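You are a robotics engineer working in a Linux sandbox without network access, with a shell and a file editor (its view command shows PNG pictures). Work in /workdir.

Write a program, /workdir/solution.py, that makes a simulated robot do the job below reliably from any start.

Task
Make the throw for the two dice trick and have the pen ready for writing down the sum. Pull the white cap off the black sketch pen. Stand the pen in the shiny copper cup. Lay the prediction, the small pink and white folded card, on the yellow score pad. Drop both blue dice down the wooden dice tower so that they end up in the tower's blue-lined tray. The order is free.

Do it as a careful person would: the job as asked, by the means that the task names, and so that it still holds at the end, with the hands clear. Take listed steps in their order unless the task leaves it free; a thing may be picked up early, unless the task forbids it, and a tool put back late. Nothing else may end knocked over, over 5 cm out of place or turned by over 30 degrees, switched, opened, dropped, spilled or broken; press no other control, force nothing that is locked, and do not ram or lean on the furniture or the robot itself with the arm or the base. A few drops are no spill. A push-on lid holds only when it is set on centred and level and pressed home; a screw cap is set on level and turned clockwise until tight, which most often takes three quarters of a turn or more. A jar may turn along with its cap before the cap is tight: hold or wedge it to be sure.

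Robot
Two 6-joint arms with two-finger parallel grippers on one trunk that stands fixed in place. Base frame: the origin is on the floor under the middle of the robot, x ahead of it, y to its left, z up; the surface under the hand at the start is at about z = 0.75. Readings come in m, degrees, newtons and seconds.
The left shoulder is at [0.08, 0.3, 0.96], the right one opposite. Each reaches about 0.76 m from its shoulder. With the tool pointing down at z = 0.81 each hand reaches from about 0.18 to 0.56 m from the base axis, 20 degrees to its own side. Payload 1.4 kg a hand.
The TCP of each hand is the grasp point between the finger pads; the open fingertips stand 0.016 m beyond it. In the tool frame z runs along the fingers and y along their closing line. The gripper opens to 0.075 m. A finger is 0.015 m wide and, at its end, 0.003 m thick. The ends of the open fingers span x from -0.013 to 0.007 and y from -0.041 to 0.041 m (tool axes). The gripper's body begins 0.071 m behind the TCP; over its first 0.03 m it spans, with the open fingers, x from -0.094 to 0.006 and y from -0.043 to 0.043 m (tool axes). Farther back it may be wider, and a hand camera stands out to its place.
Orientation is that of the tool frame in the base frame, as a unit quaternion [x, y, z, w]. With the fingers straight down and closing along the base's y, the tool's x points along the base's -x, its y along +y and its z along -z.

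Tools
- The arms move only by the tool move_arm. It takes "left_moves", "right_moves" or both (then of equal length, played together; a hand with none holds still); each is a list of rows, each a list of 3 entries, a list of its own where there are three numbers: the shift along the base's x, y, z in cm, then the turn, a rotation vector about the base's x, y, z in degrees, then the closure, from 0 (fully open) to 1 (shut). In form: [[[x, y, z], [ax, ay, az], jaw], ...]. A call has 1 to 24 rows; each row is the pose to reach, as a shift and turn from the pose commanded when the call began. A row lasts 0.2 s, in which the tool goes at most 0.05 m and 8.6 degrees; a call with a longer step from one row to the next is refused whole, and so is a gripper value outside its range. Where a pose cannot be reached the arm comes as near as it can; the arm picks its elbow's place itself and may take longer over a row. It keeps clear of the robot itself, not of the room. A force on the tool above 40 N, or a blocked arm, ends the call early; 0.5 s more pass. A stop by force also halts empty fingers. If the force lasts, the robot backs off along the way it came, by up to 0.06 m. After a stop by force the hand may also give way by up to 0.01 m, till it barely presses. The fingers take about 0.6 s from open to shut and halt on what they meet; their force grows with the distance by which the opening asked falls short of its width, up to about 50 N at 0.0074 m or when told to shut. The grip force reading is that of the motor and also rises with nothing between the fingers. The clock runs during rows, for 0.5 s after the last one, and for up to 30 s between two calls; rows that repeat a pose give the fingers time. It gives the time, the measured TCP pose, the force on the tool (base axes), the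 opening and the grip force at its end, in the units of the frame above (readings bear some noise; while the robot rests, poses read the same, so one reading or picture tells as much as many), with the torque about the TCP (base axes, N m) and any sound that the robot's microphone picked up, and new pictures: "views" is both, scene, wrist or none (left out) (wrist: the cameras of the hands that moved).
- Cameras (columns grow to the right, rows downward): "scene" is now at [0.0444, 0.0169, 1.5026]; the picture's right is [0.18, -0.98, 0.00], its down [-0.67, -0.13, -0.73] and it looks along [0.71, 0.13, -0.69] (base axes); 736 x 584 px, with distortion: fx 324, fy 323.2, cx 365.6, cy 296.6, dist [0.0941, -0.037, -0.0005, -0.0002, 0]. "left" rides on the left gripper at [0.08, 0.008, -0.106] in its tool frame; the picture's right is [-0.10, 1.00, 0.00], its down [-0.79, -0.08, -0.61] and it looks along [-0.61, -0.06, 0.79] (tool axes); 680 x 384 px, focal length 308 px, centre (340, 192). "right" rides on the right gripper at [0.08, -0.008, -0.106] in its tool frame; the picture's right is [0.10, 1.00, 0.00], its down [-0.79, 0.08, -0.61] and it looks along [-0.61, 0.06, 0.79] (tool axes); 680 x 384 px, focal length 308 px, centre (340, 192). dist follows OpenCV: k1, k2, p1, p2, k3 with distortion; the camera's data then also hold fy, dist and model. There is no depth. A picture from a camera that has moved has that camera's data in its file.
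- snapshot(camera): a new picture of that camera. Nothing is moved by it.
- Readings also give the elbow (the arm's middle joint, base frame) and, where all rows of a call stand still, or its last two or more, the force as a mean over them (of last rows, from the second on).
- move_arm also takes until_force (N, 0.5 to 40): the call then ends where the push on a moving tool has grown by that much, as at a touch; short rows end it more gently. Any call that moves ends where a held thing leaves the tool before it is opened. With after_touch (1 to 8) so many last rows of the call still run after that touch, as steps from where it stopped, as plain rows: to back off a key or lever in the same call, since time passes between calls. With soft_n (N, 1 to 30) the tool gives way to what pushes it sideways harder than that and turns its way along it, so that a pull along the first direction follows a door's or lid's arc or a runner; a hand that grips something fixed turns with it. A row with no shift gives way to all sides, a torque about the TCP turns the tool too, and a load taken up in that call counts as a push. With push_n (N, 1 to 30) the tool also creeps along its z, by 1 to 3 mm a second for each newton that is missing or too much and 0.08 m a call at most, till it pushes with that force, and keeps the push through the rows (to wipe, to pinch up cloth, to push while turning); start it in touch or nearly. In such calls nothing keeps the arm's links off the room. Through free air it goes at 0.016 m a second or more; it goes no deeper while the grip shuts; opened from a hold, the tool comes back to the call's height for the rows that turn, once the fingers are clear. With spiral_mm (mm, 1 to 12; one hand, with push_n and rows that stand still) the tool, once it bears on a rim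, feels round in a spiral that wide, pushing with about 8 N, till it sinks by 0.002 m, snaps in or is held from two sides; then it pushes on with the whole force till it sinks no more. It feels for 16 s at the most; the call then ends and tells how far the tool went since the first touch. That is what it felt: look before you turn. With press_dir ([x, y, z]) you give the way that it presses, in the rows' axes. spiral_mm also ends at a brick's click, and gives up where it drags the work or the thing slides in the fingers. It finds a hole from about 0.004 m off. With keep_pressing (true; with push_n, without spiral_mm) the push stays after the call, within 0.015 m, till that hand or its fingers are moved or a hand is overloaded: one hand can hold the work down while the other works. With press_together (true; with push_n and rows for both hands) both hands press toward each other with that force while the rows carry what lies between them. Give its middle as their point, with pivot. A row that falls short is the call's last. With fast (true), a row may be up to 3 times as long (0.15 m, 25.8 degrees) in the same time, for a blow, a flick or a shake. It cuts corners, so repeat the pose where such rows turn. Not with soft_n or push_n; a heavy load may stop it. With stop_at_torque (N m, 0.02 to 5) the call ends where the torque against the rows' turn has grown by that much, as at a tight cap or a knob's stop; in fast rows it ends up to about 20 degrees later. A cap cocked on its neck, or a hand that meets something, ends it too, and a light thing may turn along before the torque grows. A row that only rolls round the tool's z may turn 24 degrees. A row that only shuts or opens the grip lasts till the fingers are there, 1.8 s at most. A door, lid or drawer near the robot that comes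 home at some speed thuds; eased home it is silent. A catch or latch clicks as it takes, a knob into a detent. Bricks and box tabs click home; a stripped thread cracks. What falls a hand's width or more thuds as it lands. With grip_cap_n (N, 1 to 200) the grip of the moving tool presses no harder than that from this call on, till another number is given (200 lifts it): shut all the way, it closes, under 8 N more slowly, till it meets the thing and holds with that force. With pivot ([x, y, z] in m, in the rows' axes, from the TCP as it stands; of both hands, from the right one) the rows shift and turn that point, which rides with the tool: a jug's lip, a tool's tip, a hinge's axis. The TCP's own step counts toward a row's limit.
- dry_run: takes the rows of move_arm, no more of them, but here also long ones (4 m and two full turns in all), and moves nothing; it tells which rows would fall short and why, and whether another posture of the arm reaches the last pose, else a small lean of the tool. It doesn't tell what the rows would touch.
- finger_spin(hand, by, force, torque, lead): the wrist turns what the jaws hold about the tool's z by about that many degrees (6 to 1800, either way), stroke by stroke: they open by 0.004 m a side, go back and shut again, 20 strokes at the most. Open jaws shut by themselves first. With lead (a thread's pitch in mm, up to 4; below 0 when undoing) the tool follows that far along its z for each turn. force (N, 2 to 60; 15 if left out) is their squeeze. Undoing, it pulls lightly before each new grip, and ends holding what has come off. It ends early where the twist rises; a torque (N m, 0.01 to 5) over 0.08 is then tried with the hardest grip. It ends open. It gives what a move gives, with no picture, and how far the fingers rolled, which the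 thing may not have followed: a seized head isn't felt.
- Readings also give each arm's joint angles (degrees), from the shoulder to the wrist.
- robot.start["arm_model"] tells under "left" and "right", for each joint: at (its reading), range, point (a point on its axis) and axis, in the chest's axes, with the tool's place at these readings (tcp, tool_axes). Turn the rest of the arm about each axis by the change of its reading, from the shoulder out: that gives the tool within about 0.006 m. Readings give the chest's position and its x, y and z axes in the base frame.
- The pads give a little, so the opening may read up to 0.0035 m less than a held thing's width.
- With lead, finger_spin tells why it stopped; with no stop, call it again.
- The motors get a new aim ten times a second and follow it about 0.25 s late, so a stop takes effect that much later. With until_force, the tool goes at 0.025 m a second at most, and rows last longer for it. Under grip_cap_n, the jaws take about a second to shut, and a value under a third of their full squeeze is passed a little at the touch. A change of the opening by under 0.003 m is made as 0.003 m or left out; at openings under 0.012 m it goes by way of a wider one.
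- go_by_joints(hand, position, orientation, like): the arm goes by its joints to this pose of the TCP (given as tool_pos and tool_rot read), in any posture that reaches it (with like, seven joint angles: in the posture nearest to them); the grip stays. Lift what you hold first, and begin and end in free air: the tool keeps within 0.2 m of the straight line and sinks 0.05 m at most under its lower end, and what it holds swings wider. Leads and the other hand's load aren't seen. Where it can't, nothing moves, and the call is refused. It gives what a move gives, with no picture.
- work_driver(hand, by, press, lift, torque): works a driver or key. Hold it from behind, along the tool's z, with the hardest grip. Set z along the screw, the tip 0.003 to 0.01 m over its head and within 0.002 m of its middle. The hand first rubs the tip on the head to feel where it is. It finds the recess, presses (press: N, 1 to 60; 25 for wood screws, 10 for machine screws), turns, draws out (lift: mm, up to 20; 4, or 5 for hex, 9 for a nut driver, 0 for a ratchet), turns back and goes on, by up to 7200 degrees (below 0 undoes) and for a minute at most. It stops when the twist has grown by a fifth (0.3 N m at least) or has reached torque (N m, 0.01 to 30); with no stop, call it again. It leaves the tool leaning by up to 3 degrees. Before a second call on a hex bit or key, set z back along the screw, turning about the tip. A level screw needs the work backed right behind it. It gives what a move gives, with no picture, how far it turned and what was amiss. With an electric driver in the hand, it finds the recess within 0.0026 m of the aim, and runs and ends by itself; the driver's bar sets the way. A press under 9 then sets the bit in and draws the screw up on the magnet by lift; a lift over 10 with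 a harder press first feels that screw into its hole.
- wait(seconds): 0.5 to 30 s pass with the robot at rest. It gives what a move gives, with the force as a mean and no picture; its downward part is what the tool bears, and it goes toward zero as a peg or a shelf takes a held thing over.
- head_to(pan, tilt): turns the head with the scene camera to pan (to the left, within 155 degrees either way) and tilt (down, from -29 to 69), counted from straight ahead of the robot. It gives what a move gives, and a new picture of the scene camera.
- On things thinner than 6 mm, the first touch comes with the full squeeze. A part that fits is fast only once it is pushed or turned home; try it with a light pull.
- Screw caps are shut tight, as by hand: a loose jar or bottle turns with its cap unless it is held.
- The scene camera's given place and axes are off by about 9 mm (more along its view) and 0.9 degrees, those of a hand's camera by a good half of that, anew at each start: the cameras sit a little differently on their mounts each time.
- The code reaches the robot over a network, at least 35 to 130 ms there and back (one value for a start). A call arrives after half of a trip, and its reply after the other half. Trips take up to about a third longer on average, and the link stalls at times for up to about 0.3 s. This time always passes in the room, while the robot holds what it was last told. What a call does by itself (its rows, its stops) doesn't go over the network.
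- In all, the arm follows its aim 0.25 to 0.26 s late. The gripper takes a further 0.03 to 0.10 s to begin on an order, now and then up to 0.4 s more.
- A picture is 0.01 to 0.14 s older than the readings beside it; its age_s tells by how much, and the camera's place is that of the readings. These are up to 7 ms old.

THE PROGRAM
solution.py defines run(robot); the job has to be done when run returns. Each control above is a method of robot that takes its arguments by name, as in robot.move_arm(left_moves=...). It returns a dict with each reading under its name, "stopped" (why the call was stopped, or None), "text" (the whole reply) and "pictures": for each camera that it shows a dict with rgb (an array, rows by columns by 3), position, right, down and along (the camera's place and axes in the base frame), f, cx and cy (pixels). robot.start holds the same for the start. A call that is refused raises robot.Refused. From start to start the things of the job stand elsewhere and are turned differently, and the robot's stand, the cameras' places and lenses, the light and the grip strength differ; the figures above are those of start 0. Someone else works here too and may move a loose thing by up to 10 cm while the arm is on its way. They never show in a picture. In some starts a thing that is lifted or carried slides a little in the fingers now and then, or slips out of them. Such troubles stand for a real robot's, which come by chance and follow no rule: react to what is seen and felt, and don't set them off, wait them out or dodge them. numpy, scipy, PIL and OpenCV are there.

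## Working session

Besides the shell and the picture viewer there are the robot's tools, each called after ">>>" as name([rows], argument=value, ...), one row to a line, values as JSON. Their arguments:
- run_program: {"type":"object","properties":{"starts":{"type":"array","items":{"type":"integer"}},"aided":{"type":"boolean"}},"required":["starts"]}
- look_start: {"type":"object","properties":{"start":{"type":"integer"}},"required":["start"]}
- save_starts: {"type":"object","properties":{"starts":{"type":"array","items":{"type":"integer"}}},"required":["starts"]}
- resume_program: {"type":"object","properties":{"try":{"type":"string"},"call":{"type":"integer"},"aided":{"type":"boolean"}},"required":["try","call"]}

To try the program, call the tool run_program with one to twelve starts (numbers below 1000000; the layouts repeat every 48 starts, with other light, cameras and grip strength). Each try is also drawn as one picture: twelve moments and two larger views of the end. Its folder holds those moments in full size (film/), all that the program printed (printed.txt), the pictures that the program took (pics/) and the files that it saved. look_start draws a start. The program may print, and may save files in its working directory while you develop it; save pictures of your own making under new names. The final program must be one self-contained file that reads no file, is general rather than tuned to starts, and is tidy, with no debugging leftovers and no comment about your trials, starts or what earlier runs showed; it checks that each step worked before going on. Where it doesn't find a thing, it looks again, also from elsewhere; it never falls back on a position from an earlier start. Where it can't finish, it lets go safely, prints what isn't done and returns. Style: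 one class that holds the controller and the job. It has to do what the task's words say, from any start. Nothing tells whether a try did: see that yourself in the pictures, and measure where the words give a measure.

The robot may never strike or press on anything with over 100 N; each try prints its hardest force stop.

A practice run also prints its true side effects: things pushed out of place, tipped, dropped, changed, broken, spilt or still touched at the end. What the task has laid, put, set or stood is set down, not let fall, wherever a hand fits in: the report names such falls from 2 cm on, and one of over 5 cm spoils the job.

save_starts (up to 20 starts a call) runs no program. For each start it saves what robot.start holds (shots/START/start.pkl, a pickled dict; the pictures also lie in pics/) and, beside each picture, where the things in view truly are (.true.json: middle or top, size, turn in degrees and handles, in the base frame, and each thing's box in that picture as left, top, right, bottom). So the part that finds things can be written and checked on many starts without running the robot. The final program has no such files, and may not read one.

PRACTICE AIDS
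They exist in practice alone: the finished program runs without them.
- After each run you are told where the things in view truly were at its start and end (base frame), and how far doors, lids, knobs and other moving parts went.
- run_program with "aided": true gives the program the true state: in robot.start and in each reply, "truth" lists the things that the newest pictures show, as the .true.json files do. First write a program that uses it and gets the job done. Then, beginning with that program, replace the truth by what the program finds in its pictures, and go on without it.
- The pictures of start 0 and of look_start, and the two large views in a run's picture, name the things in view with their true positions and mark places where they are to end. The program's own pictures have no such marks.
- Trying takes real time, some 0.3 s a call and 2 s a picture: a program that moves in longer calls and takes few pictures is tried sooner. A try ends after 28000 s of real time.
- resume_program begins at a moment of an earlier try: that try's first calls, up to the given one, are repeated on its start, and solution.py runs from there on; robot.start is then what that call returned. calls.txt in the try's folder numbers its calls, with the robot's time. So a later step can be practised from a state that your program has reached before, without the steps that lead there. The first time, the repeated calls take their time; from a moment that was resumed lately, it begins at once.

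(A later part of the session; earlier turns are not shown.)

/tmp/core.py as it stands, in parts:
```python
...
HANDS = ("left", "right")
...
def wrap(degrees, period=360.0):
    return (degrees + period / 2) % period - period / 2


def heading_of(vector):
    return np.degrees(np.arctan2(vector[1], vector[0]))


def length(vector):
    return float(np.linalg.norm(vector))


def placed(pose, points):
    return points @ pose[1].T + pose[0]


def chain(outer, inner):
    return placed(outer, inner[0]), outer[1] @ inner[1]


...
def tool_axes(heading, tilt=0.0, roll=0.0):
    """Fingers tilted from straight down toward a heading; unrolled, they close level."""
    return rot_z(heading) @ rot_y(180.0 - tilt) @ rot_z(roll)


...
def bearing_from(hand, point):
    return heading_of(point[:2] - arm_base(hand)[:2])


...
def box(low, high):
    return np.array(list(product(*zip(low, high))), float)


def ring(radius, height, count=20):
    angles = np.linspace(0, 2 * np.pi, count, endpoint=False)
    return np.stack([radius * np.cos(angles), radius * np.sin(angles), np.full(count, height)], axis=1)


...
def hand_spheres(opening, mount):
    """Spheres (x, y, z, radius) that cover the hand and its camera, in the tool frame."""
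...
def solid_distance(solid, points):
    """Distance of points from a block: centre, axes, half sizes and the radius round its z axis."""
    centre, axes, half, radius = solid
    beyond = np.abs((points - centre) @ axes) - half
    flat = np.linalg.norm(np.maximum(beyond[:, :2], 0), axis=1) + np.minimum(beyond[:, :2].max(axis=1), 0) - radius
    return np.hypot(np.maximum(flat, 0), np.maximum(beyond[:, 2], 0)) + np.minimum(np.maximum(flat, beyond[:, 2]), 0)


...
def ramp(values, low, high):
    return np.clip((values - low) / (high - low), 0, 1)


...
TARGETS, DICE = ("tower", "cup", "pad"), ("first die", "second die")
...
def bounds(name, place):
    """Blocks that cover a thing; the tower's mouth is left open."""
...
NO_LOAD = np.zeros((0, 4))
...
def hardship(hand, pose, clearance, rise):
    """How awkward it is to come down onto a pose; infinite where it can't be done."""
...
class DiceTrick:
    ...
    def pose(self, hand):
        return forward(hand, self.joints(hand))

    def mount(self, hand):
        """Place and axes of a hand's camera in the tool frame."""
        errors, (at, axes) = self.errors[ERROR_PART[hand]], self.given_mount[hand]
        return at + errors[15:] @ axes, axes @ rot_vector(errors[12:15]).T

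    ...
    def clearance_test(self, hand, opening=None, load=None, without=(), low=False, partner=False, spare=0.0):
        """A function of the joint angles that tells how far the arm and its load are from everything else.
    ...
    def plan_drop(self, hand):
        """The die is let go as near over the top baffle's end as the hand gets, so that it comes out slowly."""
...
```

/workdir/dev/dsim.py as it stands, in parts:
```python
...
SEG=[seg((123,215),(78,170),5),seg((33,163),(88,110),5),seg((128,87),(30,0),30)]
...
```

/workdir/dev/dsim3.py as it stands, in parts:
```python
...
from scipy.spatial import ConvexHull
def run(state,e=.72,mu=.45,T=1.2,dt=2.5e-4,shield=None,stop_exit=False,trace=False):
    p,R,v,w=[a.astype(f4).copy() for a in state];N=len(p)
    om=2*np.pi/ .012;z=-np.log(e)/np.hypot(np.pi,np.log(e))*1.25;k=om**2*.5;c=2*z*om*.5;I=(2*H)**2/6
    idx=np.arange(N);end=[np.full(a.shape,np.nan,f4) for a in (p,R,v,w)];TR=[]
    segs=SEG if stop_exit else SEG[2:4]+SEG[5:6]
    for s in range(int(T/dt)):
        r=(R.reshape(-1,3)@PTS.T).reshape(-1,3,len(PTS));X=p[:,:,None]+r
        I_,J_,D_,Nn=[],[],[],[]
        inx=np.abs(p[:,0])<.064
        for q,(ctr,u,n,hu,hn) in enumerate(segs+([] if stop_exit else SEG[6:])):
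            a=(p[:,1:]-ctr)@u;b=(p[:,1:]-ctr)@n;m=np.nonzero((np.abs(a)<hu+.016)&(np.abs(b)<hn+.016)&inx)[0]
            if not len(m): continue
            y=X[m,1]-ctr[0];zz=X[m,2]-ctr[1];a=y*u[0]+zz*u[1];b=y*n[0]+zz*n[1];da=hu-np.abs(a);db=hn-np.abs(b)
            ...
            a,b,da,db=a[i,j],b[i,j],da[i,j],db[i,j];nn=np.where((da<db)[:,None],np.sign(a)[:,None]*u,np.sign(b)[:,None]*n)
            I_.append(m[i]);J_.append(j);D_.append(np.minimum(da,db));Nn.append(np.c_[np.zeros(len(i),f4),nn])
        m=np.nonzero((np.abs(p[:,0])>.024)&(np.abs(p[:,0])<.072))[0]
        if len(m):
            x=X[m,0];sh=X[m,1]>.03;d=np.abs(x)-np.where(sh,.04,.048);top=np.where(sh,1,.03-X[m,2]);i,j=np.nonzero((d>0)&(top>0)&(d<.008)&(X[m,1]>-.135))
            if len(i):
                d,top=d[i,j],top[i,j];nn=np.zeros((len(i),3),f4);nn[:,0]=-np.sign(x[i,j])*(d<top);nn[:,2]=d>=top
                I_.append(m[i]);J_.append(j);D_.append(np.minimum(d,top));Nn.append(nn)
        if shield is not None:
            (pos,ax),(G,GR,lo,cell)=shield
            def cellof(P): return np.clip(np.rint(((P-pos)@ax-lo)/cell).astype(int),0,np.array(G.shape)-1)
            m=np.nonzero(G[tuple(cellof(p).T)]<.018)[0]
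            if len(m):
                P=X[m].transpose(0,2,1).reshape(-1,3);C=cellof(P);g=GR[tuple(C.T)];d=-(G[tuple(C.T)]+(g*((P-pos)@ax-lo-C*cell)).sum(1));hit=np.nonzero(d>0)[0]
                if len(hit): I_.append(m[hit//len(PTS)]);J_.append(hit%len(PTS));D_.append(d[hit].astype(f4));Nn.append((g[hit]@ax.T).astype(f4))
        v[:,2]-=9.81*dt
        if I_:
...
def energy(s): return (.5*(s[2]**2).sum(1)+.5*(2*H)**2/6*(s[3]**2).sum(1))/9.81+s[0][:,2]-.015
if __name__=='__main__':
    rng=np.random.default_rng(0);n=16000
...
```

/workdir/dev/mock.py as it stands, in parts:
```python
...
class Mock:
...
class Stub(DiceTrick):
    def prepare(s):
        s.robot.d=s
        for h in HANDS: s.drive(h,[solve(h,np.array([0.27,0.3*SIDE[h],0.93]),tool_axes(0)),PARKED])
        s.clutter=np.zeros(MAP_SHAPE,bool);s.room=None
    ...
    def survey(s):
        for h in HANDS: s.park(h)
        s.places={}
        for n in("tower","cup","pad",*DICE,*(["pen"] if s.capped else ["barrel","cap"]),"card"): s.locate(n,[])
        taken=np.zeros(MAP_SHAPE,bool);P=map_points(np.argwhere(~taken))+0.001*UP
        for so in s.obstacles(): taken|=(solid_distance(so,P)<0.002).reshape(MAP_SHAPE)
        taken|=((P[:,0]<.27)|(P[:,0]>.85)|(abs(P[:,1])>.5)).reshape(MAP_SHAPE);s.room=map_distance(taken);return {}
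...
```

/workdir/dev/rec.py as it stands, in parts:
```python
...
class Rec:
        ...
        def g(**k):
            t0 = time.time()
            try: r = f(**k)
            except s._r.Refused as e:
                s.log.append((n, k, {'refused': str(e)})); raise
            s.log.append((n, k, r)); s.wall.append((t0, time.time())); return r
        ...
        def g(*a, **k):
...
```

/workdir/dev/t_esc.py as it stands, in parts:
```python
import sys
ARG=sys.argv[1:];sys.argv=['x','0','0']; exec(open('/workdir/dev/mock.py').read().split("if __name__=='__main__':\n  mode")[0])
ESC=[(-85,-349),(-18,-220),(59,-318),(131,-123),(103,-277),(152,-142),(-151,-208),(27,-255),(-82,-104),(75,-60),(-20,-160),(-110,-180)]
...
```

View /workdir/view/a.png

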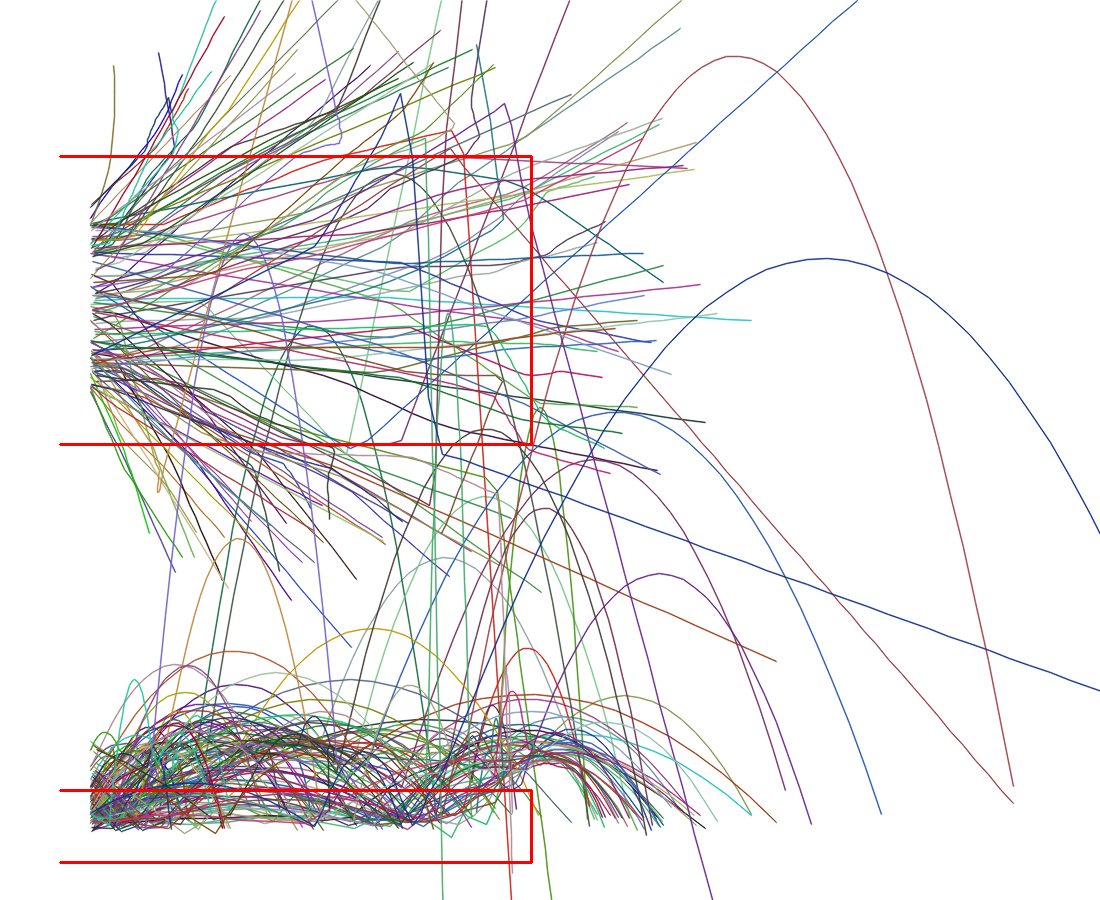

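```bash
cd /workdir; cat > /tmp/lat.py <<'E'
import glob,pickle,numpy as np,re
for r in sorted(glob.glob('runs/03[024]_*'))+sorted(glob.glob('runs/025_*')):
    L=[l.split() for l in open(r+'/calls.txt')]
    d=[float(b[1])-float(a[1]) for a,b in zip(L,L[1:]) if len(b)>3 and b[3] in('dry_run',)]
    print(r,len(d),np.round(np.median(d),3) if d else '')
E
python3 /tmp/lat.py | tail -5; head -30 runs/025_start149/calls.txt; python3 - <<'E'
import pickle
L=pickle.load(open('/workdir/runs/034_start9601/log.pkl','rb'))
for n,k,r in L[40:43]: print(n,k,r['text'][:600],'\n')
E
cat runs/025_start149/drops.txt | cut -c1-150 | head -20
```

```text
runs/034_start9612 0 
runs/025_start149 46 0.1
runs/025_start153 22 0.1
runs/025_start58 7 0.1
runs/025_start60 19 0.1
1 4.2 s move_arm
2 8.4 s move_arm
3 9.6 s head_to
4 10.7 s snapshot
5 21.4 s move_arm
6 22.4 s move_arm
7 25.1 s move_arm
8 26.1 s move_arm
9 31.9 s move_arm
10 37.2 s move_arm
11 38.2 s move_arm
12 40.9 s move_arm
13 41.9 s move_arm
14 47.7 s move_arm
15 47.8 s snapshot
16 59.8 s move_arm
17 60.8 s move_arm
18 61.3 s snapshot
19 66.9 s move_arm
20 67.9 s move_arm
21 68.4 s snapshot
22 76.9 s move_arm
23 78.0 s head_to
24 82.0 s move_arm
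25 85.5 s move_arm
26 87.4 s move_arm
27 88.6 s move_arm
28 90.2 s move_arm
29 93.9 s move_arm
30 97.3 s move_arm
move_arm {'right_moves': [[[-0.014864421643501213, -0.04993145847930758, -0.2605483952999421], [0.07459381987845168, 0.14910206451700303, -0.1324169235268464], 1.0], [[-0.07947730662088981, -0.21395348640076972, -1.117289237584962], [0.3197068779806909, 0.6384647111614488, -0.5686227132978792], 1.0], [[-0.057813634258041535, -0.2518584156062209, -1.4404258630922206], [0.35594437842498894, 0.5653082288518643, -0.6541168300967968], 1.0], [[-0.043919369291356425, -0.2645867403429758, -1.574504778496033], [0.3638706656252825, 0.5023907394252225, -0.6795330476701716], 1.0], [[-0.03970189474302721, -0.2686640818112096, -1.6174164568828364], [0.36640748288349634, 0.48225657240004366, -0.6876646173340352], 1.0], [[-0.038664853429626334, -0.26968373598052486, -1.628144812742971], [0.3670417178713796, 0.47722298740831376, -0.6896973868916167], 1.0]]} time: 107.9
left_tool_pos: [0.1565, 0.5633, 0.963]
left_tool_rot: [-0.582, 0.81, 0.049, 0.054]
left_force: [0.2, 1.6, 0.7]
left_ft_torque: [0.04, 0.04, 0.02]
left_width: 0.075
left_gripper_force: 0.1
left_joint angles: [-69.4, 3.8, 0.0, 103.6, 64.3, 91.3, 1.8]
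left_elbow: [0.0731, 0.3349, 1.223]
right_tool_pos: [0.6303, -0.2535, 0.9871]
right_tool_rot: [-0.194, 0.89, 0.088, 0.403]
right_force: [4.7, -0.2, 1.8]
right_ft_torque: [-0.06, 0.04, -0.03]
right_width: 0.017
right_gripper_force: 51.8
right_joint angles: [0.8, 36.7, 0.0, 64.9, 32.2, 72.3, -16.2]
right_elbow: [0.2379, -0.2978, 1.172]
rig 

move_arm {'right_moves': [[[0.0, 0.0, 0.0], [0.0, 0.0, 0.0], 0.6], [[0.0, 0.0, 0.0], [0.0, 0.0, 0.0], 0.6]]} time: 109.1
left_tool_pos: [0.1565, 0.5632, 0.963]
left_tool_rot: [-0.582, 0.81, 0.049, 0.054]
left_force: [0.8, 0.7, -0.6]
left_mean force: [0.62, 1.37, 0.04]
left_ft_torque: [0.02, -0.04, 0.01]
left_width: 0.075
left_gripper_force: 0.1
left_joint angles: [-69.4, 3.8, 0.0, 103.6, 64.3, 91.3, 1.8]
left_elbow: [0.0731, 0.3349, 1.223]
right_tool_pos: [0.6309, -0.2531, 0.9863]
right_tool_rot: [-0.193, 0.89, 0.087, 0.404]
right_force: [6.5, -0.4, 1.9]
right_mean force: [7.56, -0.17, 2.05]
right_ft_torque: [-0.05, 0.08, 0.06]
right_width: 0.03
right_gripper_force: 0.1
right_joint angles: [0.9, 36.7 

move_arm {'right_moves': [[[0.0845009997720303, -0.012463704995230307, -0.5487116136145942], [-0.060229667293621836, 1.393946510668607, -0.029928807373695954], 0.6], [[0.08874150722892882, 0.003700052004035337, 0.8892472269902751], [-0.04699566824598143, 1.2460205761744796, 0.027666933679133605], 0.6], [[0.09433506640691425, 0.017959060266453664, 2.173278901810083], [-0.035462957803342084, 1.1040970706204198, 0.07855844232159484], 0.6], [[0.09711690085745239, 0.03067864436821499, 3.3202382792732688], [-0.025159691097031426, 0.9778442216506976, 0.12407350374272047], 0.6], [[0.09816328981714362, 0.03707540830855116, 3.896710564650696], [-0.01997605378883347, 0.9145816782639217, 0.14698432391428845], 0.6], [[0.09243053146674729, 0.039897695808838174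, 4.157054567034313], [-0.017626024434639353, 0.8858247764287454, 0.15739957103477475], 0.6], [[0.08977916961921961, 0.04078955324631761, 4.240130422245725], [-0.016874829419638047, 0.8766224094680817, 0.16073261325911326], 0.6], [[0.08905452738127151, 0.0410116632075852, 4.260881302253649], [-0.01668709236165683, 0.874321805731876, 0.16156588616677503], 0.6]]} time: 111.3
left_tool_pos: [0.1565, 0.5632, 0.963]
left_tool_rot: [-0.582, 0.81, 0.049, 0.054]
left_force: [1.5, 0.5, -0.3]
left_ft_torque: [0.01, 0.04, 0.01]
left_width: 0.075
left_gripper_force: 0.1
left_joint angles: [-69.4, 3.8, 0.0, 103.6, 64.3, 91.3, 1.8]
left_elbow: [0.0731, 0.3349, 1.223]
right_tool_pos: [0.6306, -0.2531, 1.0407]
right_tool_rot: [-0.194, 0.887, 0.086, 0.41]
right_force: [-7.8, 0.1, -3.5]
right_ft_torque: [0.0, -0.07, -0.03]
right_width: 0.03
right_gripper_force: 0.0
right_joint angles: [0.9, 38.2, 0.0, 50.6, 44.1, 72.5, -16.1]
right_elbow: [0.2431, -0.2971, 1.168]
righ 

{"cond": [0, 88, 216], "at": [-1.0, 85.0, 215.0], "tr": [[0, 17, 0, 24]], "end": [26.0, -103.0, 15.0]}
{"cond": [0, 88, 216], "at": [-2.0, 86.0, 223.0], "tr": [[0, 122, -113, 14]], "end": [131.0, -123.0, 9.0]}
{"cond": [0, 88, 216], "at": [-2.0, 83.0, 234.0], "tr": [[0, 12, -74, 18]], "end": [15.0, -77.0, 15.0]}
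{"cond": [0, 88, 216], "at": [-2.0, 86.0, 231.0], "tr": [[0, 11, 21, 29]], "end": [3.0, -92.0, 15.0]}
{"cond": [0, 88, 216], "at": [-3.0, 85.0, 229.0], "tr": [[0, 21, -17, 28]], "end": [-31.0, 17.0, 15.0]}
{"cond": [0, 88, 216], "at": [-1.0, 92.0, 227.0], "tr": [[0, -34, -85, 17]], "end": [-35.0, -85.0, 15.0]}
{"cond": [0, 88, 216], "at": [-0.0, 83.0, 228.0], "tr": [[0, -38, -26, 23]], "end": [-27.0, -14.0, 15.0]}
{"cond": [0, 88, 216], "at": [-4.0, 89.0, 225.0], "tr": [[0, 34, -59, 23]], "end": [-24.0, -97.0, 15.0]}
{"cond": [0, 88, 216], "at": [-0.0, 86.0, 214.0], "tr": [[0, -29, -43, 15]], "end": [-29.0, -43.0, 15.0]}
{"cond": [0, 88, 216], "at": [-3.0, 93.0, 230.0], "tr": [[0, -35, -65, 17]], "end": [-36.0, -79.0, 15.0]}
{"cond": [0, 88, 216], "at": [-1.0, 89.0, 224.0], "tr": [[0, 93, -234, 22]], "end": [103.0, -277.0, 9.0]}
{"cond": [0, 88, 216], "at": [0.0, 85.0, 215.0], "tr": [[0, 21, -56, 17]], "end": [27.0, -57.0, 15.0]}
{"cond": [0, 88, 216], "at": [1.0, 87.0, 214.0], "tr": [[0, -22, -100, 17]], "end": [-21.0, -99.0, 15.0]}
{"cond": [0, 88, 216], "at": [-0.0, 83.0, 228.0], "tr": [[0, 18, -32, 18]], "end": [-18.0, -93.0, 15.0]}
{"cond": [0, 88, 216], "at": [-3.0, 85.0, 228.0], "tr": [[0, -34, -78, 18]], "end": [-33.0, -83.0, 15.0]}
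{"cond": [0, 88, 216], "at": [-2.0, 87.0, 218.0], "tr": [[0, 5, -29, 30]], "end": [36.0, -46.0, 15.0]}
{"cond": [0, 88, 216], "at": [-1.0, 85.0, 234.0], "tr": [[0, -12, -107, 19]], "end": [-1.0, -37.0, 15.0]}
{"cond": [0, 88, 216], "at": [-2.0, 87.0, 231.0], "tr": [[0, 34, -82, 15]], "end": [34.0, -82.0, 15.0]}
{"cond": [0, 88, 216], "at": [-0.0, 90.0, 226.0], "tr": [[0, 22, -54, 15]], "end": [22.0, -54.0, 15.0]}
{"cond": [0, 88, 216], "at": [-1.0, 84.0, 213.0], "tr": [[0, -19, -94, 15]], "end": [-19.0, -94.0, 15.0]}
```

```bash
cd /workdir/dev; python3 - <<'E'
s=open('dsim3.py').read()
a=s.index("        inx=");b=s.index("        if shield is not None")
new='''        for ctr,u,n,hu,hn in segs:
            a=(p[:,1:]-ctr)@u;b=(p[:,1:]-ctr)@n;m=np.nonzero((np.abs(a)<hu+.016)&(np.abs(b)<hn+.016)&(np.abs(p[:,0])<.042))[0]
            if not len(m): continue
            y=X[m,1]-ctr[0];zz=X[m,2]-ctr[1];a=y*u[0]+zz*u[1];b=y*n[0]+zz*n[1];da=hu-np.abs(a);db=hn-np.abs(b)
            i,j=np.nonzero((da>0)&(db>0))
            if not len(i): continue
            a,b,da,db=a[i,j],b[i,j],da[i,j],db[i,j];nn=np.where((da<db)[:,None],np.sign(a)[:,None]*u,np.sign(b)[:,None]*n)
            I_.append(m[i]);J_.append(j);D_.append(np.minimum(da,db));Nn.append(np.c_[np.zeros(len(i),f4),nn])
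        for ctr,hf in BOX:
            m=np.nonzero((np.abs(p-ctr)<hf+.016).all(1))[0]
            if not len(m): continue
            q=X[m]-ctr[:,None];dd=hf[:,None]-np.abs(q);i,j=np.nonzero((dd>0).all(1))
            if not len(i): continue
            dd=dd[i,:,j];ax_=dd.argmin(1);nn=np.zeros((len(i),3),f4);ar=np.arange(len(i));nn[ar,ax_]=np.sign(q[i,ax_,j])
            I_.append(m[i]);J_.append(j);D_.append(dd[ar,ax_]);Nn.append(nn)
'''
s=s[:a]+new+s[b:]
s=s.replace("segs=SEG if stop_exit else SEG[2:4]+SEG[5:6]","segs=SEG[:5] if stop_exit else SEG[2:4]")
s=s.replace("def run(","""def bx(lo,hi): lo,hi=np.array(lo,f4)/1e3,np.array(hi,f4)/1e3;return (lo+hi)/2,(hi-lo)/2
BOX=[bx((-56,-135,-30),(56,135,6)),bx((-56,-136,-30),(56,-127,30)),bx((48,-135,-30),(57,135,30)),bx((-57,-135,-30),(-48,135,30)),bx((40,30,-30),(56,135,240)),bx((-56,30,-30),(-40,135,240))]
def run(""")
a=s.index("if __name__")
s=s[:a]+'''def exits(n,e,mu,seed=0):
    rng=np.random.default_rng(seed)
    st=((np.array([0,88,216])+rng.normal(0,3,(n,3)))/1e3,Ro.random(n,random_state=rng).as_matrix(),np.zeros((n,3)),np.zeros((n,3)))
    ex,_=run(st,e,mu,stop_exit=True);ok=~np.isnan(ex[0][:,0]);return [a[ok] for a in ex]
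if __name__=='__main__':
  for e,mu in eval(sys.argv[1]):
    ex=exits(2500,e,mu);E=energy(ex)
    end,TR=run(ex,e,mu,trace=True);out=~np.isnan(end[0][:,0]);P=end[0][out]
    print(e,mu,len(E),'out',out.mean().round(3),'vy',np.percentile(-ex[2][:,1],[10,50,90]).round(2),'angle',np.percentile(np.degrees(np.abs(np.arctan2(P[:,0],.03-P[:,1]))),[25,50,75]).round(),'speed',np.percentile(np.linalg.norm(end[2][out][:,:2],axis=1),[25,50,75]).round(2),flush=True)
'''
open('dsim3.py','w').write(s)
E
export OMP_NUM_THREADS=1 OPENBLAS_NUM_THREADS=1; python3 dsim3.py "[(.72,.45),(.72,.2),(.8,.1),(.6,.1),(.8,.2)]" & python3 dsim3.py "[(.7,1.),(.6,1.),(.8,1.),(.65,1.5),(.72,.7)]"; wait
```

```text
0.72 0.45 2346 out 0.076 vy [0.31 0.67 0.93] angle [11. 34. 48.] speed [0.36 0.47 0.6 ]
0.7 1.0 2289 out 0.066 vy [0.34 0.64 0.92] angle [21. 37. 50.] speed [0.32 0.45 0.56]
0.72 0.2 2500 out 0.016 vy [0.56 0.79 0.98] angle [ 5. 12. 21.] speed [0.34 0.48 0.66]
0.6 1.0 2266 out 0.023 vy [0.32 0.64 0.89] angle [17. 39. 47.] speed [0.3  0.36 0.51]
0.8 0.1 2497 out 0.106 vy [0.78 0.99 1.14] angle [ 3.  6. 11.] speed [0.35 0.54 0.8 ]
0.8 1.0 2279 out 0.14 vy [0.3  0.64 0.95] angle [12. 35. 49.] speed [0.33 0.46 0.6 ]
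0.65 1.5 2293 out 0.046 vy [0.31 0.64 0.91] angle [13. 38. 53.] speed [0.3  0.4  0.55]
0.72 0.7 2259 out 0.098 vy [0.31 0.65 0.94] angle [14. 36. 51.] speed [0.3  0.42 0.55]Traceback (most recent call last):
  File "/workdir/dev/dsim3.py", line 63, in <module>
    print(e,mu,len(E),'out',out.mean().round(3),'vy',np.percentile(-ex[2][:,1],[10,50,90]).round(2),'angle',np.percentile(np.degrees(np.abs(np.arctan2(P[:,0],.03-P[:,1]))),[25,50,75]).round(),'speed',np.percentile(np.linalg.norm(end[2][out][:,:2],axis=1),[25,50,75]).round(2),flush=True)
                                                                                                            ~~~~~~~~~~~~~^^^^^^^^^^^^^^^^^^^^^^^^^^^^^^^^^^^^^^^^^^^^^^^^^^^^^^^^^^^^^^
    return _quantile_unchecked(
        a, q, axis, out, overwrite_input, method, keepdims, weights)
    return _ureduce(a,
                    func=_quantile_ureduce_func,
    ...<5 lines>...
                    overwrite_input=overwrite_input,
                    method=method)
    r = func(a, **kwargs)
    result = _quantile(arr,
                       quantiles=q,
    ...<2 lines>...
                       out=out,
                       weights=wgt)
    slices_having_nans = np.isnan(arr[-1, ...])
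                                  ~~~^^^^^^^^^
IndexError: index -1 is out of bounds for axis 0 with size 0
```

```bash
cd /workdir/dev; sed -n 90,140p mock.py; cat t_find.py | head -40
```

```text
        taken=np.zeros(MAP_SHAPE,bool);P=map_points(np.argwhere(~taken))+0.001*UP
        for so in s.obstacles(): taken|=(solid_distance(so,P)<0.002).reshape(MAP_SHAPE)
        taken|=((P[:,0]<.27)|(P[:,0]>.85)|(abs(P[:,1])>.5)).reshape(MAP_SHAPE);s.room=map_distance(taken);return {}
    def count_dice(s,v): return s.robot.got['tower']
    def share_covered(s,v): return s.robot.got['pad']
    def standing_likeness(s,v): return s.robot.got['cup']
    def refit_held(s,*a,**k): pass
def fit_place(n,v,m,h): return 0,M.P.get('pen') or lying(m,0)
def likeness(*a): return float('pen' in M.P)
if __name__=='__main__':
  mode=(sys.argv+[''])[3]
  for seed in range(int(sys.argv[1]),int(sys.argv[2])):
    M=Mock(seed%20,np.random.default_rng(seed),mode);d=Stub(M);out=io.StringIO()
    if 'v' in mode: instrument(d,M,sys.stdout)
    with contextlib.redirect_stdout(out): d.run()
    ok=[M.got[k] for k in('tower','pad','cup')]==[2,1,1];S=Counter(l[9:] for l in out.getvalue().splitlines() if l.startswith('Setb'))
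    if not ok or M.hits or 'q' not in mode: print(seed,'ok' if ok else 'FAIL',f'{M.t:.0f}s',dict(M.hits) or '',dict(S) or '',*M.notes,flush=True)
exec(open('/workdir/dev/load.py').read())
import time
NAMES={'die':'blue die','cup':'conjuring cup','pad':'score pad','card':'folded card','pen':'black sketch pen','tower':'dice tower','cap':'pen cap'}
def tplaces(s,k):
    out=[]
    for t in truth(s)[NAMES[k]]:
        p=lying(t['centre'],t['yaw'])
        if k=='pen': p=lying(t['centre'],t['yaw']+180);p=(placed(p,np.array([-0.064,0,0])),p[1])
        out.append(p)
    return out
def err(s,k,p):
    t=min(tplaces(s,k),key=lambda t:length(middle_of(k,t)-middle_of(k,p)));e=(middle_of(k,p)-middle_of(k,t))[:2]*1e3
    return f'({e[0]:.0f},{e[1]:.0f},{wrap(heading_of(p[1][:,0])-heading_of(t[1][:,0]),KINDS[k].period or 1):.0f})' if length(e)<40 else f'@{p[0][0]:.2f},{p[0][1]:.2f}'
REG=(np.minimum(map_range(arm_base('left')),map_range(arm_base('right')))<0.8)
def masked(v,places,name,table):
    valid=v['valid']*paint(np.zeros_like(v['valid']),v,[table],1)
    for n,p in places.items():
        if n not in(name,'pad') and name not in('tower',): paint(valid,v,body_of(n,p),0,5)
    return {**v,'valid':valid}
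if __name__=='__main__':
  for r in RUNS:
    s,head,vs=DATA(r);table=table_points(head);P={};out=[]
    for n in('tower','cup','pad','a die','b die','pen','card'):
        k=n.split()[-1];t0=time.time();F=sorted(find(n,[masked(head,P,n,table)],REG),key=lambda f:-f[0])
        if F:P[n]=F[0][1]
        out.append(f'{k} '+' '.join(f'{q:.2f}{err(s,k,p)}' for q,p in F[:2])+f' [{time.time()-t0:.1f}]')
    print(s,' | '.join(out))
```

```bash
cd /workdir/dev; cat > t_shield.py <<'E'
import sys,os,pickle
ARG=sys.argv[1:];sys.argv=['x','0','0']; exec(open('/workdir/dev/mock.py').read().split("if __name__=='__main__':\n  mode")[0])
import dsim3
from scipy.spatial import ConvexHull
PAR=[(.72,.45),(.8,.1)]
if not os.path.exists('/tmp/ex2.pkl'):
    D=[]
    for e,mu in PAR:
        ex=dsim3.exits(2500,e,mu);end,TR=dsim3.run(ex,e,mu,trace=True);out=~np.isnan(end[0][:,0]);T={}
        for i,p in TR:
            for a,b in zip(i[out[i]],p[out[i]]):
                if abs(b[0])<.066 and b[1]>-.145: T.setdefault(a,[]).append(b)
        D.append((ex,[np.array(t) for t in T.values()],end))
    pickle.dump(D,open('/tmp/ex2.pkl','wb'))
D=pickle.load(open('/tmp/ex2.pkl','rb'))
TRJ=[t for d in D for t in d[1][:150]];PT=np.vstack(TRJ);ID=np.repeat(np.arange(len(TRJ)),[len(t) for t in TRJ]);k=PT[:,2]>.024;PT,ID=PT[k],ID[k]
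def solids(opening):
    tip=[(6,0,15.5),(6,3,15.5),(-4,0,15),(-4,3,15)];waist=[(6,0,-10),(6,7,-10),(-22,0,-10),(-22,5,-10)];root=[(4,0,-70),(4,16,-70),(-85,0,-70),(-85,16,-70)]
    S=[(np.array(p)/1e3+[0,opening/2,0])*[1,s,1] for s in(1,-1) for p in(tip+waist,waist+root)]
    return S+[box((-.094,-.043,-.101),(.006,.043,-.071)),np.vstack([ring(.03,-.1),ring(.03,-.19)])+[-.044,0,0]]
SD={}
def sdf(opening):
    if opening not in SD:
        lo=np.array([-.13,-.09,-.22]);cell=.002;P=np.stack(np.meshgrid(*[np.arange(a,b,cell) for a,b in zip(lo,(.04,.09,.05))],indexing='ij'),-1).astype(np.float32)
        G=np.full(P.shape[:3],9,np.float32);GR=np.zeros(P.shape,np.float32)
        for s in solids(opening):
            eq=ConvexHull(s).equations.astype(np.float32);eq=np.unique(eq.round(5),axis=0);g=np.full(G.shape,-9,np.float32);gr=np.zeros_like(GR)
            for q in eq: d=P@q[:3]+q[3]-.001;m=d>g;g[m]=d[m];gr[m]=q[:3]
            m=g<G;G[m]=g[m];GR[m]=gr[m]
        SD[opening]=G,GR,lo,cell
    return SD[opening]
def score(pose,opening):
    G,_,lo,cell=sdf(opening);C=np.clip(np.rint(((PT-pose[0])@pose[1]-lo)/cell).astype(int),0,np.array(G.shape)-1)
    return len(np.unique(ID[G[tuple(C.T)]<.009]))/len(TRJ)
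def verify(pose,opening):
    r=[]
    for (e,mu),(ex,_,end0) in zip(PAR,D):
        k=dsim3.energy(ex)>.04;end,_=dsim3.run([a[k] for a in ex],e,mu,shield=(pose,sdf(opening)),T=.8)
        sp=lambda end:np.linalg.norm(end[2][~np.isnan(end[0][:,0])][:,:2],axis=1)
        a,b=sp(end),sp([x[k] for x in end0]);r+=[len(a)/len(b),(a>.5).sum()/(b>.5).sum()]
    return np.round(r,2)
def setup(lay):
    M=Mock(lay,np.random.default_rng(0),'');d=Stub(M);d.prepare();d.survey();return M,d
if __name__=='__main__':
  rng=np.random.default_rng(0)
  for lay in eval(ARG[0]):
    M,d=setup(lay);T=d.places['tower']
    for n in DICE: d.places.pop(n)
    drop={h:d.plan_drop(h)[0] for h in HANDS};h='left' if ARG[1]=='l' else 'right'
    if not np.isfinite(drop[HANDS[h=='left']]): print(lay,'no drop');continue
    bear=bearing_from(h,T[0])-heading_of(T[1][:,0]);CL={w:d.clearance_test(h,w,NO_LOAD) for w in(0.,.03,.075)}
    def P(v): return np.array(v[:3])/1e3,tool_axes(bear+v[3],v[4],v[5])
    def f(v,w):
        s=score(P(v),w)
        return s if s>f.best-.001 and np.isfinite(hardship(h,chain(T,P(v)),CL[w],.04)) else -1
    res=[]
    for w in CL:
        f.best=0;B=None
        for _ in range(5000):
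            v=rng.uniform([-90,-200,10,-70,20,-110],[90,30,110,70,100,110]);s=f(v,w)
            if s>f.best: f.best,B=s,v
        if B is None: continue
        for i in range(2500):
            v=B+rng.normal(0,1,6)*[8,8,4,6,5,8]*rng.choice([.3,1,2]);s=f(v,w)
            if s>=f.best: f.best,B=s,v
        res.append((f.best,w,B))
    if not res: print(lay,'none');continue
    s,w,B=max(res,key=first)
    print(lay,f'h{heading_of(T[1][:,0]):.0f} bear {wrap(bear):.0f}',[round(r[0],2) for r in res],w,B.round().astype(int).tolist(),verify(P(B),w) if s>.2 else '',flush=True)
E
export OMP_NUM_THREADS=1 OPENBLAS_NUM_THREADS=1; python3 t_shield.py "[]" l; (time python3 t_shield.py "range(20)" l > /tmp/l.txt 2>&1) 2>&1 | grep real & python3 t_shield.py "range(20)" r > /tmp/r.txt 2>&1; wait; cat /tmp/l.txt /tmp/r.txt
```

```text
real	5m58.152s
0 h-105 bear 64 [0.83, 0.84, 0.8] 0.03 [-41, -17, 68, 19, 79, 88] [0.4  0.41 0.16 0.21]
1 none
2 none
3 h-133 bear 85 [0.86, 0.89, 0.76] 0.03 [20, 3, 61, -43, 74, 91] [0.39 0.22 0.22 0.23]
4 h-38 bear -9 [0.6, 0.54, 0.51] 0.0 [2, -59, 45, 17, 71, -96] [0.45 0.46 0.72 0.91]
5 h-107 bear 62 [0.7, 0.77, 0.75] 0.03 [18, -22, 60, -13, 74, 90] [0.6  0.55 0.46 0.52]
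6 none
7 h-69 bear 35 [0.85, 0.83, 0.7] 0.0 [-39, -19, 51, 51, 68, 88] [0.38 0.4  0.13 0.12]
8 h-179 bear 135 [0.53, 0.59, 0.6] 0.075 [-15, -146, 86, -3, 86, 93] [0.72 0.73 0.35 0.18]
9 h-136 bear 83 [0.87, 0.86, 0.72] 0.0 [44, -20, 57, 1, 72, -91] [0.42 0.23 0.08 0.09]
10 h-128 bear 77 [0.87, 0.8, 0.75] 0.0 [46, -21, 54, 9, 70, -90] [0.42 0.29 0.09 0.07]
11 h133 bear 172 [0.05, 0.09, 0.1] 0.075 [74, -40, 81, -3, 92, 58] 
12 h-60 bear 4 [0.76, 0.73, 0.81] 0.075 [29, -117, 84, -6, 76, -90] [0.49 0.45 0.31 0.38]
13 h-155 bear 104 [0.58, 0.49, 0.62] 0.075 [-25, -137, 83, 7, 93, 79] [0.74 0.73 0.32 0.27]
14 h-177 bear 135 [0.71, 0.72, 0.73] 0.075 [-40, -120, 91, 27, 83, 87] [0.59 0.59 0.18 0.12]
15 h-9 bear -24 [0.67, 0.62, 0.8] 0.075 [27, -122, 88, 19, 79, -90] [0.48 0.43 0.24 0.26]
16 h-178 bear 131 [0.73, 0.86, 0.75] 0.03 [-57, -38, 61, -14, 75, 90] [0.45 0.28 0.1  0.07]
17 h-30 bear -23 [0.18, 0.15, 0.21] 0.075 [-46, -16, 84, 13, 87, -93] [0.75 0.72 0.91 0.89]
18 h-78 bear 37 [0.71, 0.85, 0.7] 0.03 [64, -47, 69, 16, 80, -89] [0.44 0.22 0.08 0.03]
19 h-174 bear 127 [0.81, 0.83, 0.77] 0.03 [-38, -113, 62, 51, 76, 84] [0.45 0.4  0.32 0.35]
0 no drop
1 no drop
2 h26 bear -29 [0.74, 0.73, 0.84] 0.075 [74, -148, 110, -33, 103, 87] [0.34 0.38 0.06 0.06]
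3 no drop
4 h-38 bear 45 [0.82, 0.86, 0.71] 0.03 [-46, -15, 70, 52, 81, 90] [0.37 0.37 0.15 0.13]
5 no drop
6 h19 bear -18 [0.84, 0.91, 0.83] 0.03 [58, -156, 95, -15, 98, -92] [0.32 0.21 0.06 0.02]
7 h-69 bear 91 [0.75, 0.86, 0.57] 0.03 [-47, -27, 69, 15, 80, 90] [0.4  0.3  0.11 0.11]
8 no drop
9 no drop
10 no drop
11 no drop
12 h-60 bear 60 [0.86, 0.84, 0.81] 0.0 [85, -8, 44, -11, 63, -90] [0.09 0.   0.08 0.05]
13 no drop
14 no drop
15 h-9 bear 31 [0.77, 0.85, 0.74] 0.03 [-44, -11, 71, 60, 82, 90] [0.36 0.39 0.17 0.23]
16 no drop
17 no drop
18 no drop
19 no drop
```

```bash
cd /workdir/dev; cat > t_shield2.py <<'E'
import sys
ARG0=sys.argv[1:];sys.argv=['x','[]','l'];exec(open('/workdir/dev/t_shield.py').read().split("if __name__=='__main__':\n  rng")[0])
M,d=setup(3);rng=np.random.default_rng(int(ARG0[0]));TW=bounds('tower',(np.zeros(3),np.eye(3)));R=[];t0=time.time()
while time.time()-t0<480:
    w=rng.choice([0,.03,.075]);v=rng.uniform([-70,-170,0,-30,62],[70,0,0,210,95]);roll=rng.choice([90,-90]);ax=tool_axes(v[3],v[4],roll)
    sp=hand_spheres(w,d.mount('left'));gap=rng.uniform(.005,.012)
    for z in np.arange(.03,.14,.002):
        C=placed((np.r_[v[:2]/1e3,z],ax),sp[:,:3])
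        if min(min((solid_distance(so,C)-sp[:,3]).min() for so in TW),(C[:,2]-sp[:,3]).min())>gap: break
    else: continue
    pose=np.r_[v[:2]/1e3,z],ax;s=score(pose,w)
    if s<rng.uniform(.2,.8): continue
    R.append((w,v,roll,z,gap,pose,s,verify(pose,w)));pickle.dump(R,open(f'/tmp/sh{ARG0[0]}.pkl','wb'))
print(len(R))
E
export OMP_NUM_THREADS=1 OPENBLAS_NUM_THREADS=1; python3 t_shield2.py 0 & python3 t_shield2.py 1; wait; python3 - <<'E'
import pickle,numpy as np
R=sum([pickle.load(open(f'/tmp/sh{i}.pkl','rb')) for i in(0,1)],[])
R.sort(key=lambda r:r[7].mean())
for r in R[:25]+R[25::12]: print(r[0],r[1][[0,1,3,4]].round().astype(int),r[2],round(r[3]*1e3),round(r[4]*1e3),round(r[6],2),r[7])
for w in(0,.03,.075):
    Q=[r for r in R if r[0]==w];print(w,len(Q),np.polyfit([r[6] for r in Q],[r[7].mean() for r in Q],1),np.corrcoef([r[6] for r in Q],[r[7].mean() for r in Q])[0,1])
E
```

```text
53
50
0.0 [-32 -23  93  73] 90 66 12 0.66 [0.53 0.51 0.13 0.12]
0.03 [ -69 -106  134   72] 90 60 8 0.72 [0.62 0.61 0.09 0.06]
0.03 [  45 -140   -9   76] -90 66 8 0.79 [0.54 0.43 0.19 0.23]
0.03 [-59 -22  81  85] 90 80 11 0.68 [0.53 0.46 0.23 0.17]
0.03 [ 67 -70  15  84] -90 76 6 0.66 [0.48 0.43 0.34 0.2 ]
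0.03 [ 66 -49  35  84] -90 80 11 0.59 [0.47 0.33 0.44 0.21]
0.0 [-16 -20  81  78] 90 68 7 0.69 [0.59 0.61 0.14 0.15]
0.03 [-31 -12  63  82] 90 76 10 0.69 [0.53 0.46 0.27 0.23]
0.0 [-24 -24 122  72] -90 60 9 0.72 [0.57 0.49 0.23 0.23]
0.03 [ -2   0 169  71] -90 60 6 0.5 [0.38 0.27 0.46 0.46]
0.03 [  30 -113   48   73] -90 58 5 0.7 [0.64 0.66 0.17 0.13]
0.03 [  40 -120   27   80] -90 74 11 0.6 [0.62 0.51 0.29 0.19]
0.03 [  35 -113   63   73] -90 64 11 0.62 [0.65 0.67 0.21 0.08]
0.0 [-16   0 135  83] -90 78 10 0.65 [0.64 0.59 0.23 0.16]
0.0 [ 17 -18  53  71] 90 56 7 0.74 [0.61 0.51 0.25 0.25]
0.03 [  66 -114   19   77] 90 64 7 0.66 [0.66 0.71 0.17 0.09]
0.075 [-46 -88 120  78] 90 88 5 0.71 [0.64 0.7  0.17 0.13]
0.0 [ -57 -113  112   84] 90 58 8 0.56 [0.65 0.62 0.28 0.09]
0.03 [19 -9 73 71] -90 64 11 0.59 [0.52 0.3  0.45 0.37]
0.03 [ -57 -129  172   75] -90 66 11 0.6 [0.67 0.67 0.19 0.15]
0.03 [-45 -30 123  74] -90 62 6 0.68 [0.57 0.48 0.39 0.29]
0.0 [   2 -137  178   72] 90 48 9 0.57 [0.64 0.45 0.34 0.33]
0.03 [ 26 -16 125  79] -90 70 8 0.6 [0.52 0.48 0.4  0.38]
0.0 [ 52 -98  34  75] 90 52 5 0.58 [0.67 0.68 0.26 0.17]
0.03 [-46 -86 110  86] 90 80 7 0.62 [0.68 0.65 0.3  0.15]
0.03 [ 26 -56 100  77] -90 70 12 0.67 [0.66 0.66 0.28 0.21]
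0.075 [-22 -52 138  92] -90 102 5 0.64 [0.64 0.63 0.32 0.36]
0.0 [ -14 -120    0   86] -90 54 6 0.49 [0.68 0.57 0.47 0.44]
0.0 [  2 -85 168  76] 90 54 11 0.38 [0.71 0.46 0.68 0.49]
0.03 [ -1 -96 174  72] -90 60 7 0.51 [0.68 0.73 0.53 0.57]
0.03 [-10 -27 180  93] -90 86 7 0.27 [0.68 0.54 0.78 0.72]
0.075 [ 26 -69 124  75] -90 84 7 0.37 [0.79 0.78 0.79 0.84]
0 32 [-0.83918455  0.97331396] -0.8741309805823488
0.03 36 [-0.89830767  1.00585321] -0.8226379351876167
0.075 35 [-0.80873466  1.00406054] -0.8163294482526836
```

```bash
cd /workdir/dev; cat > /tmp/c.py <<'E'
import sys
sys.argv=['x','[]','l'];sys.path.insert(0,'/workdir/dev');exec(open('/workdir/dev/t_shield.py').read().split("if __name__=='__main__':\n  rng")[0])
M,d=setup(3)
R=sum([pickle.load(open(f'/tmp/sh{i}.pkl','rb')) for i in(0,1)],[])
Y=np.array([r[7] for r in R]);y=Y@[.15,.2,.25,.4]
def cover(r,P,lo,hi):
    sp=hand_spheres(r[0],d.mount('left'));return ramp((cdist(P,placed(r[5],sp[:,:3]))-sp[:,3]).min(1),hi,lo).mean()
res=[]
for z in(.035,.045,.055):
  for y0,y1 in((0,-.135),(-.02,-.135),(-.04,-.135),(-.06,-.14),(-.02,-.1)):
    for xs in((-.05,0,.05),(-.04,0,.04),(-.05,-.025,0,.025,.05)):
      for lo,hi in((0,.02),(.005,.015),(0,.035)):
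        P=np.array([(x,v,z) for x in xs for v in np.linspace(y0,y1,6)]);c=[cover(r,P,lo,hi) for r in R]
        res.append((np.corrcoef(c,y)[0,1],z,y0,y1,xs,lo,hi))
for r in sorted(res)[:8]: print(r)
print(np.corrcoef([r[6] for r in R],y)[0,1])
res=[]
for px in(-.02,-.03,-.04):
  for pz in(-.03,-.04,-.055):
    for ty in(-.05,-.07,-.09):
      for kz in (0,1,2):
        c=[]
        for r in R:
            q=placed(r[5],np.array([px,0,pz]));c.append(length(q[:2]-[0,ty])+kz*(r[3]-r[0]/2))
        res.append((-np.corrcoef(c,y)[0,1],px,pz,ty,kz))
for r in sorted(res)[:5]: print(r)
E
python3 /tmp/c.py
```

```text
(np.float64(-0.4864841942671397), 0.055, -0.06, -0.14, (-0.05, 0, 0.05), 0, 0.035)
(np.float64(-0.4824682838639722), 0.045, -0.06, -0.14, (-0.05, 0, 0.05), 0, 0.035)
(np.float64(-0.4801855199640309), 0.055, -0.06, -0.14, (-0.05, 0, 0.05), 0, 0.02)
(np.float64(-0.46839306607934816), 0.045, -0.06, -0.14, (-0.05, -0.025, 0, 0.025, 0.05), 0, 0.035)
(np.float64(-0.46795202264667535), 0.055, -0.06, -0.14, (-0.05, -0.025, 0, 0.025, 0.05), 0, 0.02)
(np.float64(-0.46781344317735035), 0.045, -0.06, -0.14, (-0.05, -0.025, 0, 0.025, 0.05), 0, 0.02)
(np.float64(-0.4654127331346381), 0.055, -0.06, -0.14, (-0.05, 0, 0.05), 0.005, 0.015)
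(np.float64(-0.4630655891301609), 0.055, -0.06, -0.14, (-0.05, -0.025, 0, 0.025, 0.05), 0, 0.035)
-0.8319920942573829
(np.float64(-0.4130827002999334), -0.04, -0.055, -0.09, 0)
(np.float64(-0.3859178591068497), -0.04, -0.055, -0.07, 0)
(np.float64(-0.3801970078322132), -0.03, -0.055, -0.09, 0)
(np.float64(-0.3783252213244985), -0.04, -0.04, -0.09, 0)
(np.float64(-0.37310397837250836), -0.04, -0.055, -0.09, 1)
```

```bash
cd /workdir/dev; cat > /tmp/c.py <<'E'
import sys
sys.argv=['x','[]','l'];sys.path.insert(0,'/workdir/dev');exec(open('/workdir/dev/t_shield.py').read().split("if __name__=='__main__':\n  rng")[0])
M,d=setup(3)
R=sum([pickle.load(open(f'/tmp/sh{i}.pkl','rb')) for i in(0,1)],[])
Y=np.array([r[7] for r in R]);y=Y@[.15,.2,.25,.4]
SP=[(placed(r[5],sp[:,:3]),sp[:,3]) for r in R for sp in [hand_spheres(r[0],d.mount('left'))]]
res=[]
for z0,z1 in((.045,.045),(.02,.045),(.03,.05),(.035,.035),(.015,.05)):
  for ends in([(x,-.135) for x in(-.05,-.025,0,.025,.05)],[(x,-.135) for x in(-.04,0,.04)]+[(x,v) for x in(-.055,.055) for v in(-.06,-.11)],[(x,-.135) for x in(-.045,-.015,.015,.045)]+[(x,v) for x in(-.055,.055) for v in(-.07,)]):
    for x0 in((0,),(-.025,.025)):
      for lo,hi in((0,.02),(.005,.015),(0,.012),(-.005,.015)):
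        P=np.array([np.linspace((a,.01,z0),(*e,z1),10) for a in x0 for e in ends])
        c=[ramp((cdist(P.reshape(-1,3),C)-r).reshape(len(P),-1).min(1),hi,lo).mean() for C,r in SP];o=np.argsort(c)[::-1]
        res.append((round(np.corrcoef(c,y)[0,1],3),y[o[:8]].mean().round(2),z0,z1,len(ends),x0,lo,hi))
for r in sorted(res)[:8]: print(r)
print(np.sort(y)[:8].mean())
for r,v in sorted(zip(R,y),key=lambda a:a[1])[:30]: print(r[0],(placed(r[5],np.array([-.044,0,-.07]))*1e3).round(),round(r[1][3]),round(r[1][4]),r[2],v.round(2))
E
python3 /tmp/c.py
```

```text
(np.float64(-0.691), np.float64(0.39), 0.02, 0.045, 6, (0,), 0, 0.02)
(np.float64(-0.679), np.float64(0.38), 0.02, 0.045, 6, (-0.025, 0.025), 0, 0.02)
(np.float64(-0.672), np.float64(0.36), 0.015, 0.05, 6, (-0.025, 0.025), -0.005, 0.015)
(np.float64(-0.671), np.float64(0.38), 0.015, 0.05, 6, (0,), -0.005, 0.015)
(np.float64(-0.668), np.float64(0.37), 0.02, 0.045, 6, (-0.025, 0.025), -0.005, 0.015)
(np.float64(-0.668), np.float64(0.41), 0.015, 0.05, 6, (0,), 0, 0.02)
(np.float64(-0.664), np.float64(0.38), 0.02, 0.045, 6, (0,), -0.005, 0.015)
(np.float64(-0.659), np.float64(0.41), 0.015, 0.05, 6, (-0.025, 0.025), 0, 0.02)
0.2988125
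0.03 [   8. -124.   82.] 134 72 90 0.26
0.0 [ 15. -88.  86.] 93 73 90 0.26
0.03 [-27. -98.  86.] 81 85 90 0.3
0.0 [ 17. -95.  83.] 81 78 90 0.31
0.03 [-15. -85.  83.] -9 76 -90 0.31
0.03 [ -34. -152.   84.] 63 73 -90 0.32
0.03 [  15. -178.   80.] 19 77 90 0.32
0.03 [ -48. -133.   79.] 48 73 -90 0.32
0.03 [-12. -45.  83.] 15 84 -90 0.32
0.0 [   9. -162.   65.] 112 84 90 0.33
0.075 [  27. -125.  102.] 120 78 90 0.33
0.03 [-16. -53.  87.] 35 84 -90 0.33
0.03 [-23. -94.  86.] 63 82 90 0.33
0.0 [ -27. -104.   82.] 122 72 -90 0.33
0.0 [  1. -81.  86.] 135 83 -90 0.34
0.03 [   3. -182.   84.] 172 75 -90 0.34
0.03 [ -41. -112.   86.] 27 80 -90 0.34
0.0 [ 13. -97.  79.] 53 71 90 0.36
0.0 [   3. -144.   78.] 70 68 -90 0.36
0.03 [  20. -136.   84.] 110 86 90 0.37
0.0 [  22. -172.   71.] 34 75 90 0.37
0.0 [  17. -137.   78.] 137 66 90 0.38
0.03 [ -16. -162.   83.] 45 76 -90 0.38
0.03 [  -5. -131.   85.] 100 77 -90 0.38
0.03 [ -46. -111.   82.] 123 74 -90 0.4
0.03 [ -16. -100.   86.] 32 90 90 0.4
0.03 [-43. -59.  86.] 73 71 -90 0.4
0.03 [  22. -177.   83.] 208 71 -90 0.4
0.0 [ 70. -95.  69.] 178 72 90 0.4
0.075 [  61. -163.   93.] 124 86 90 0.41
```

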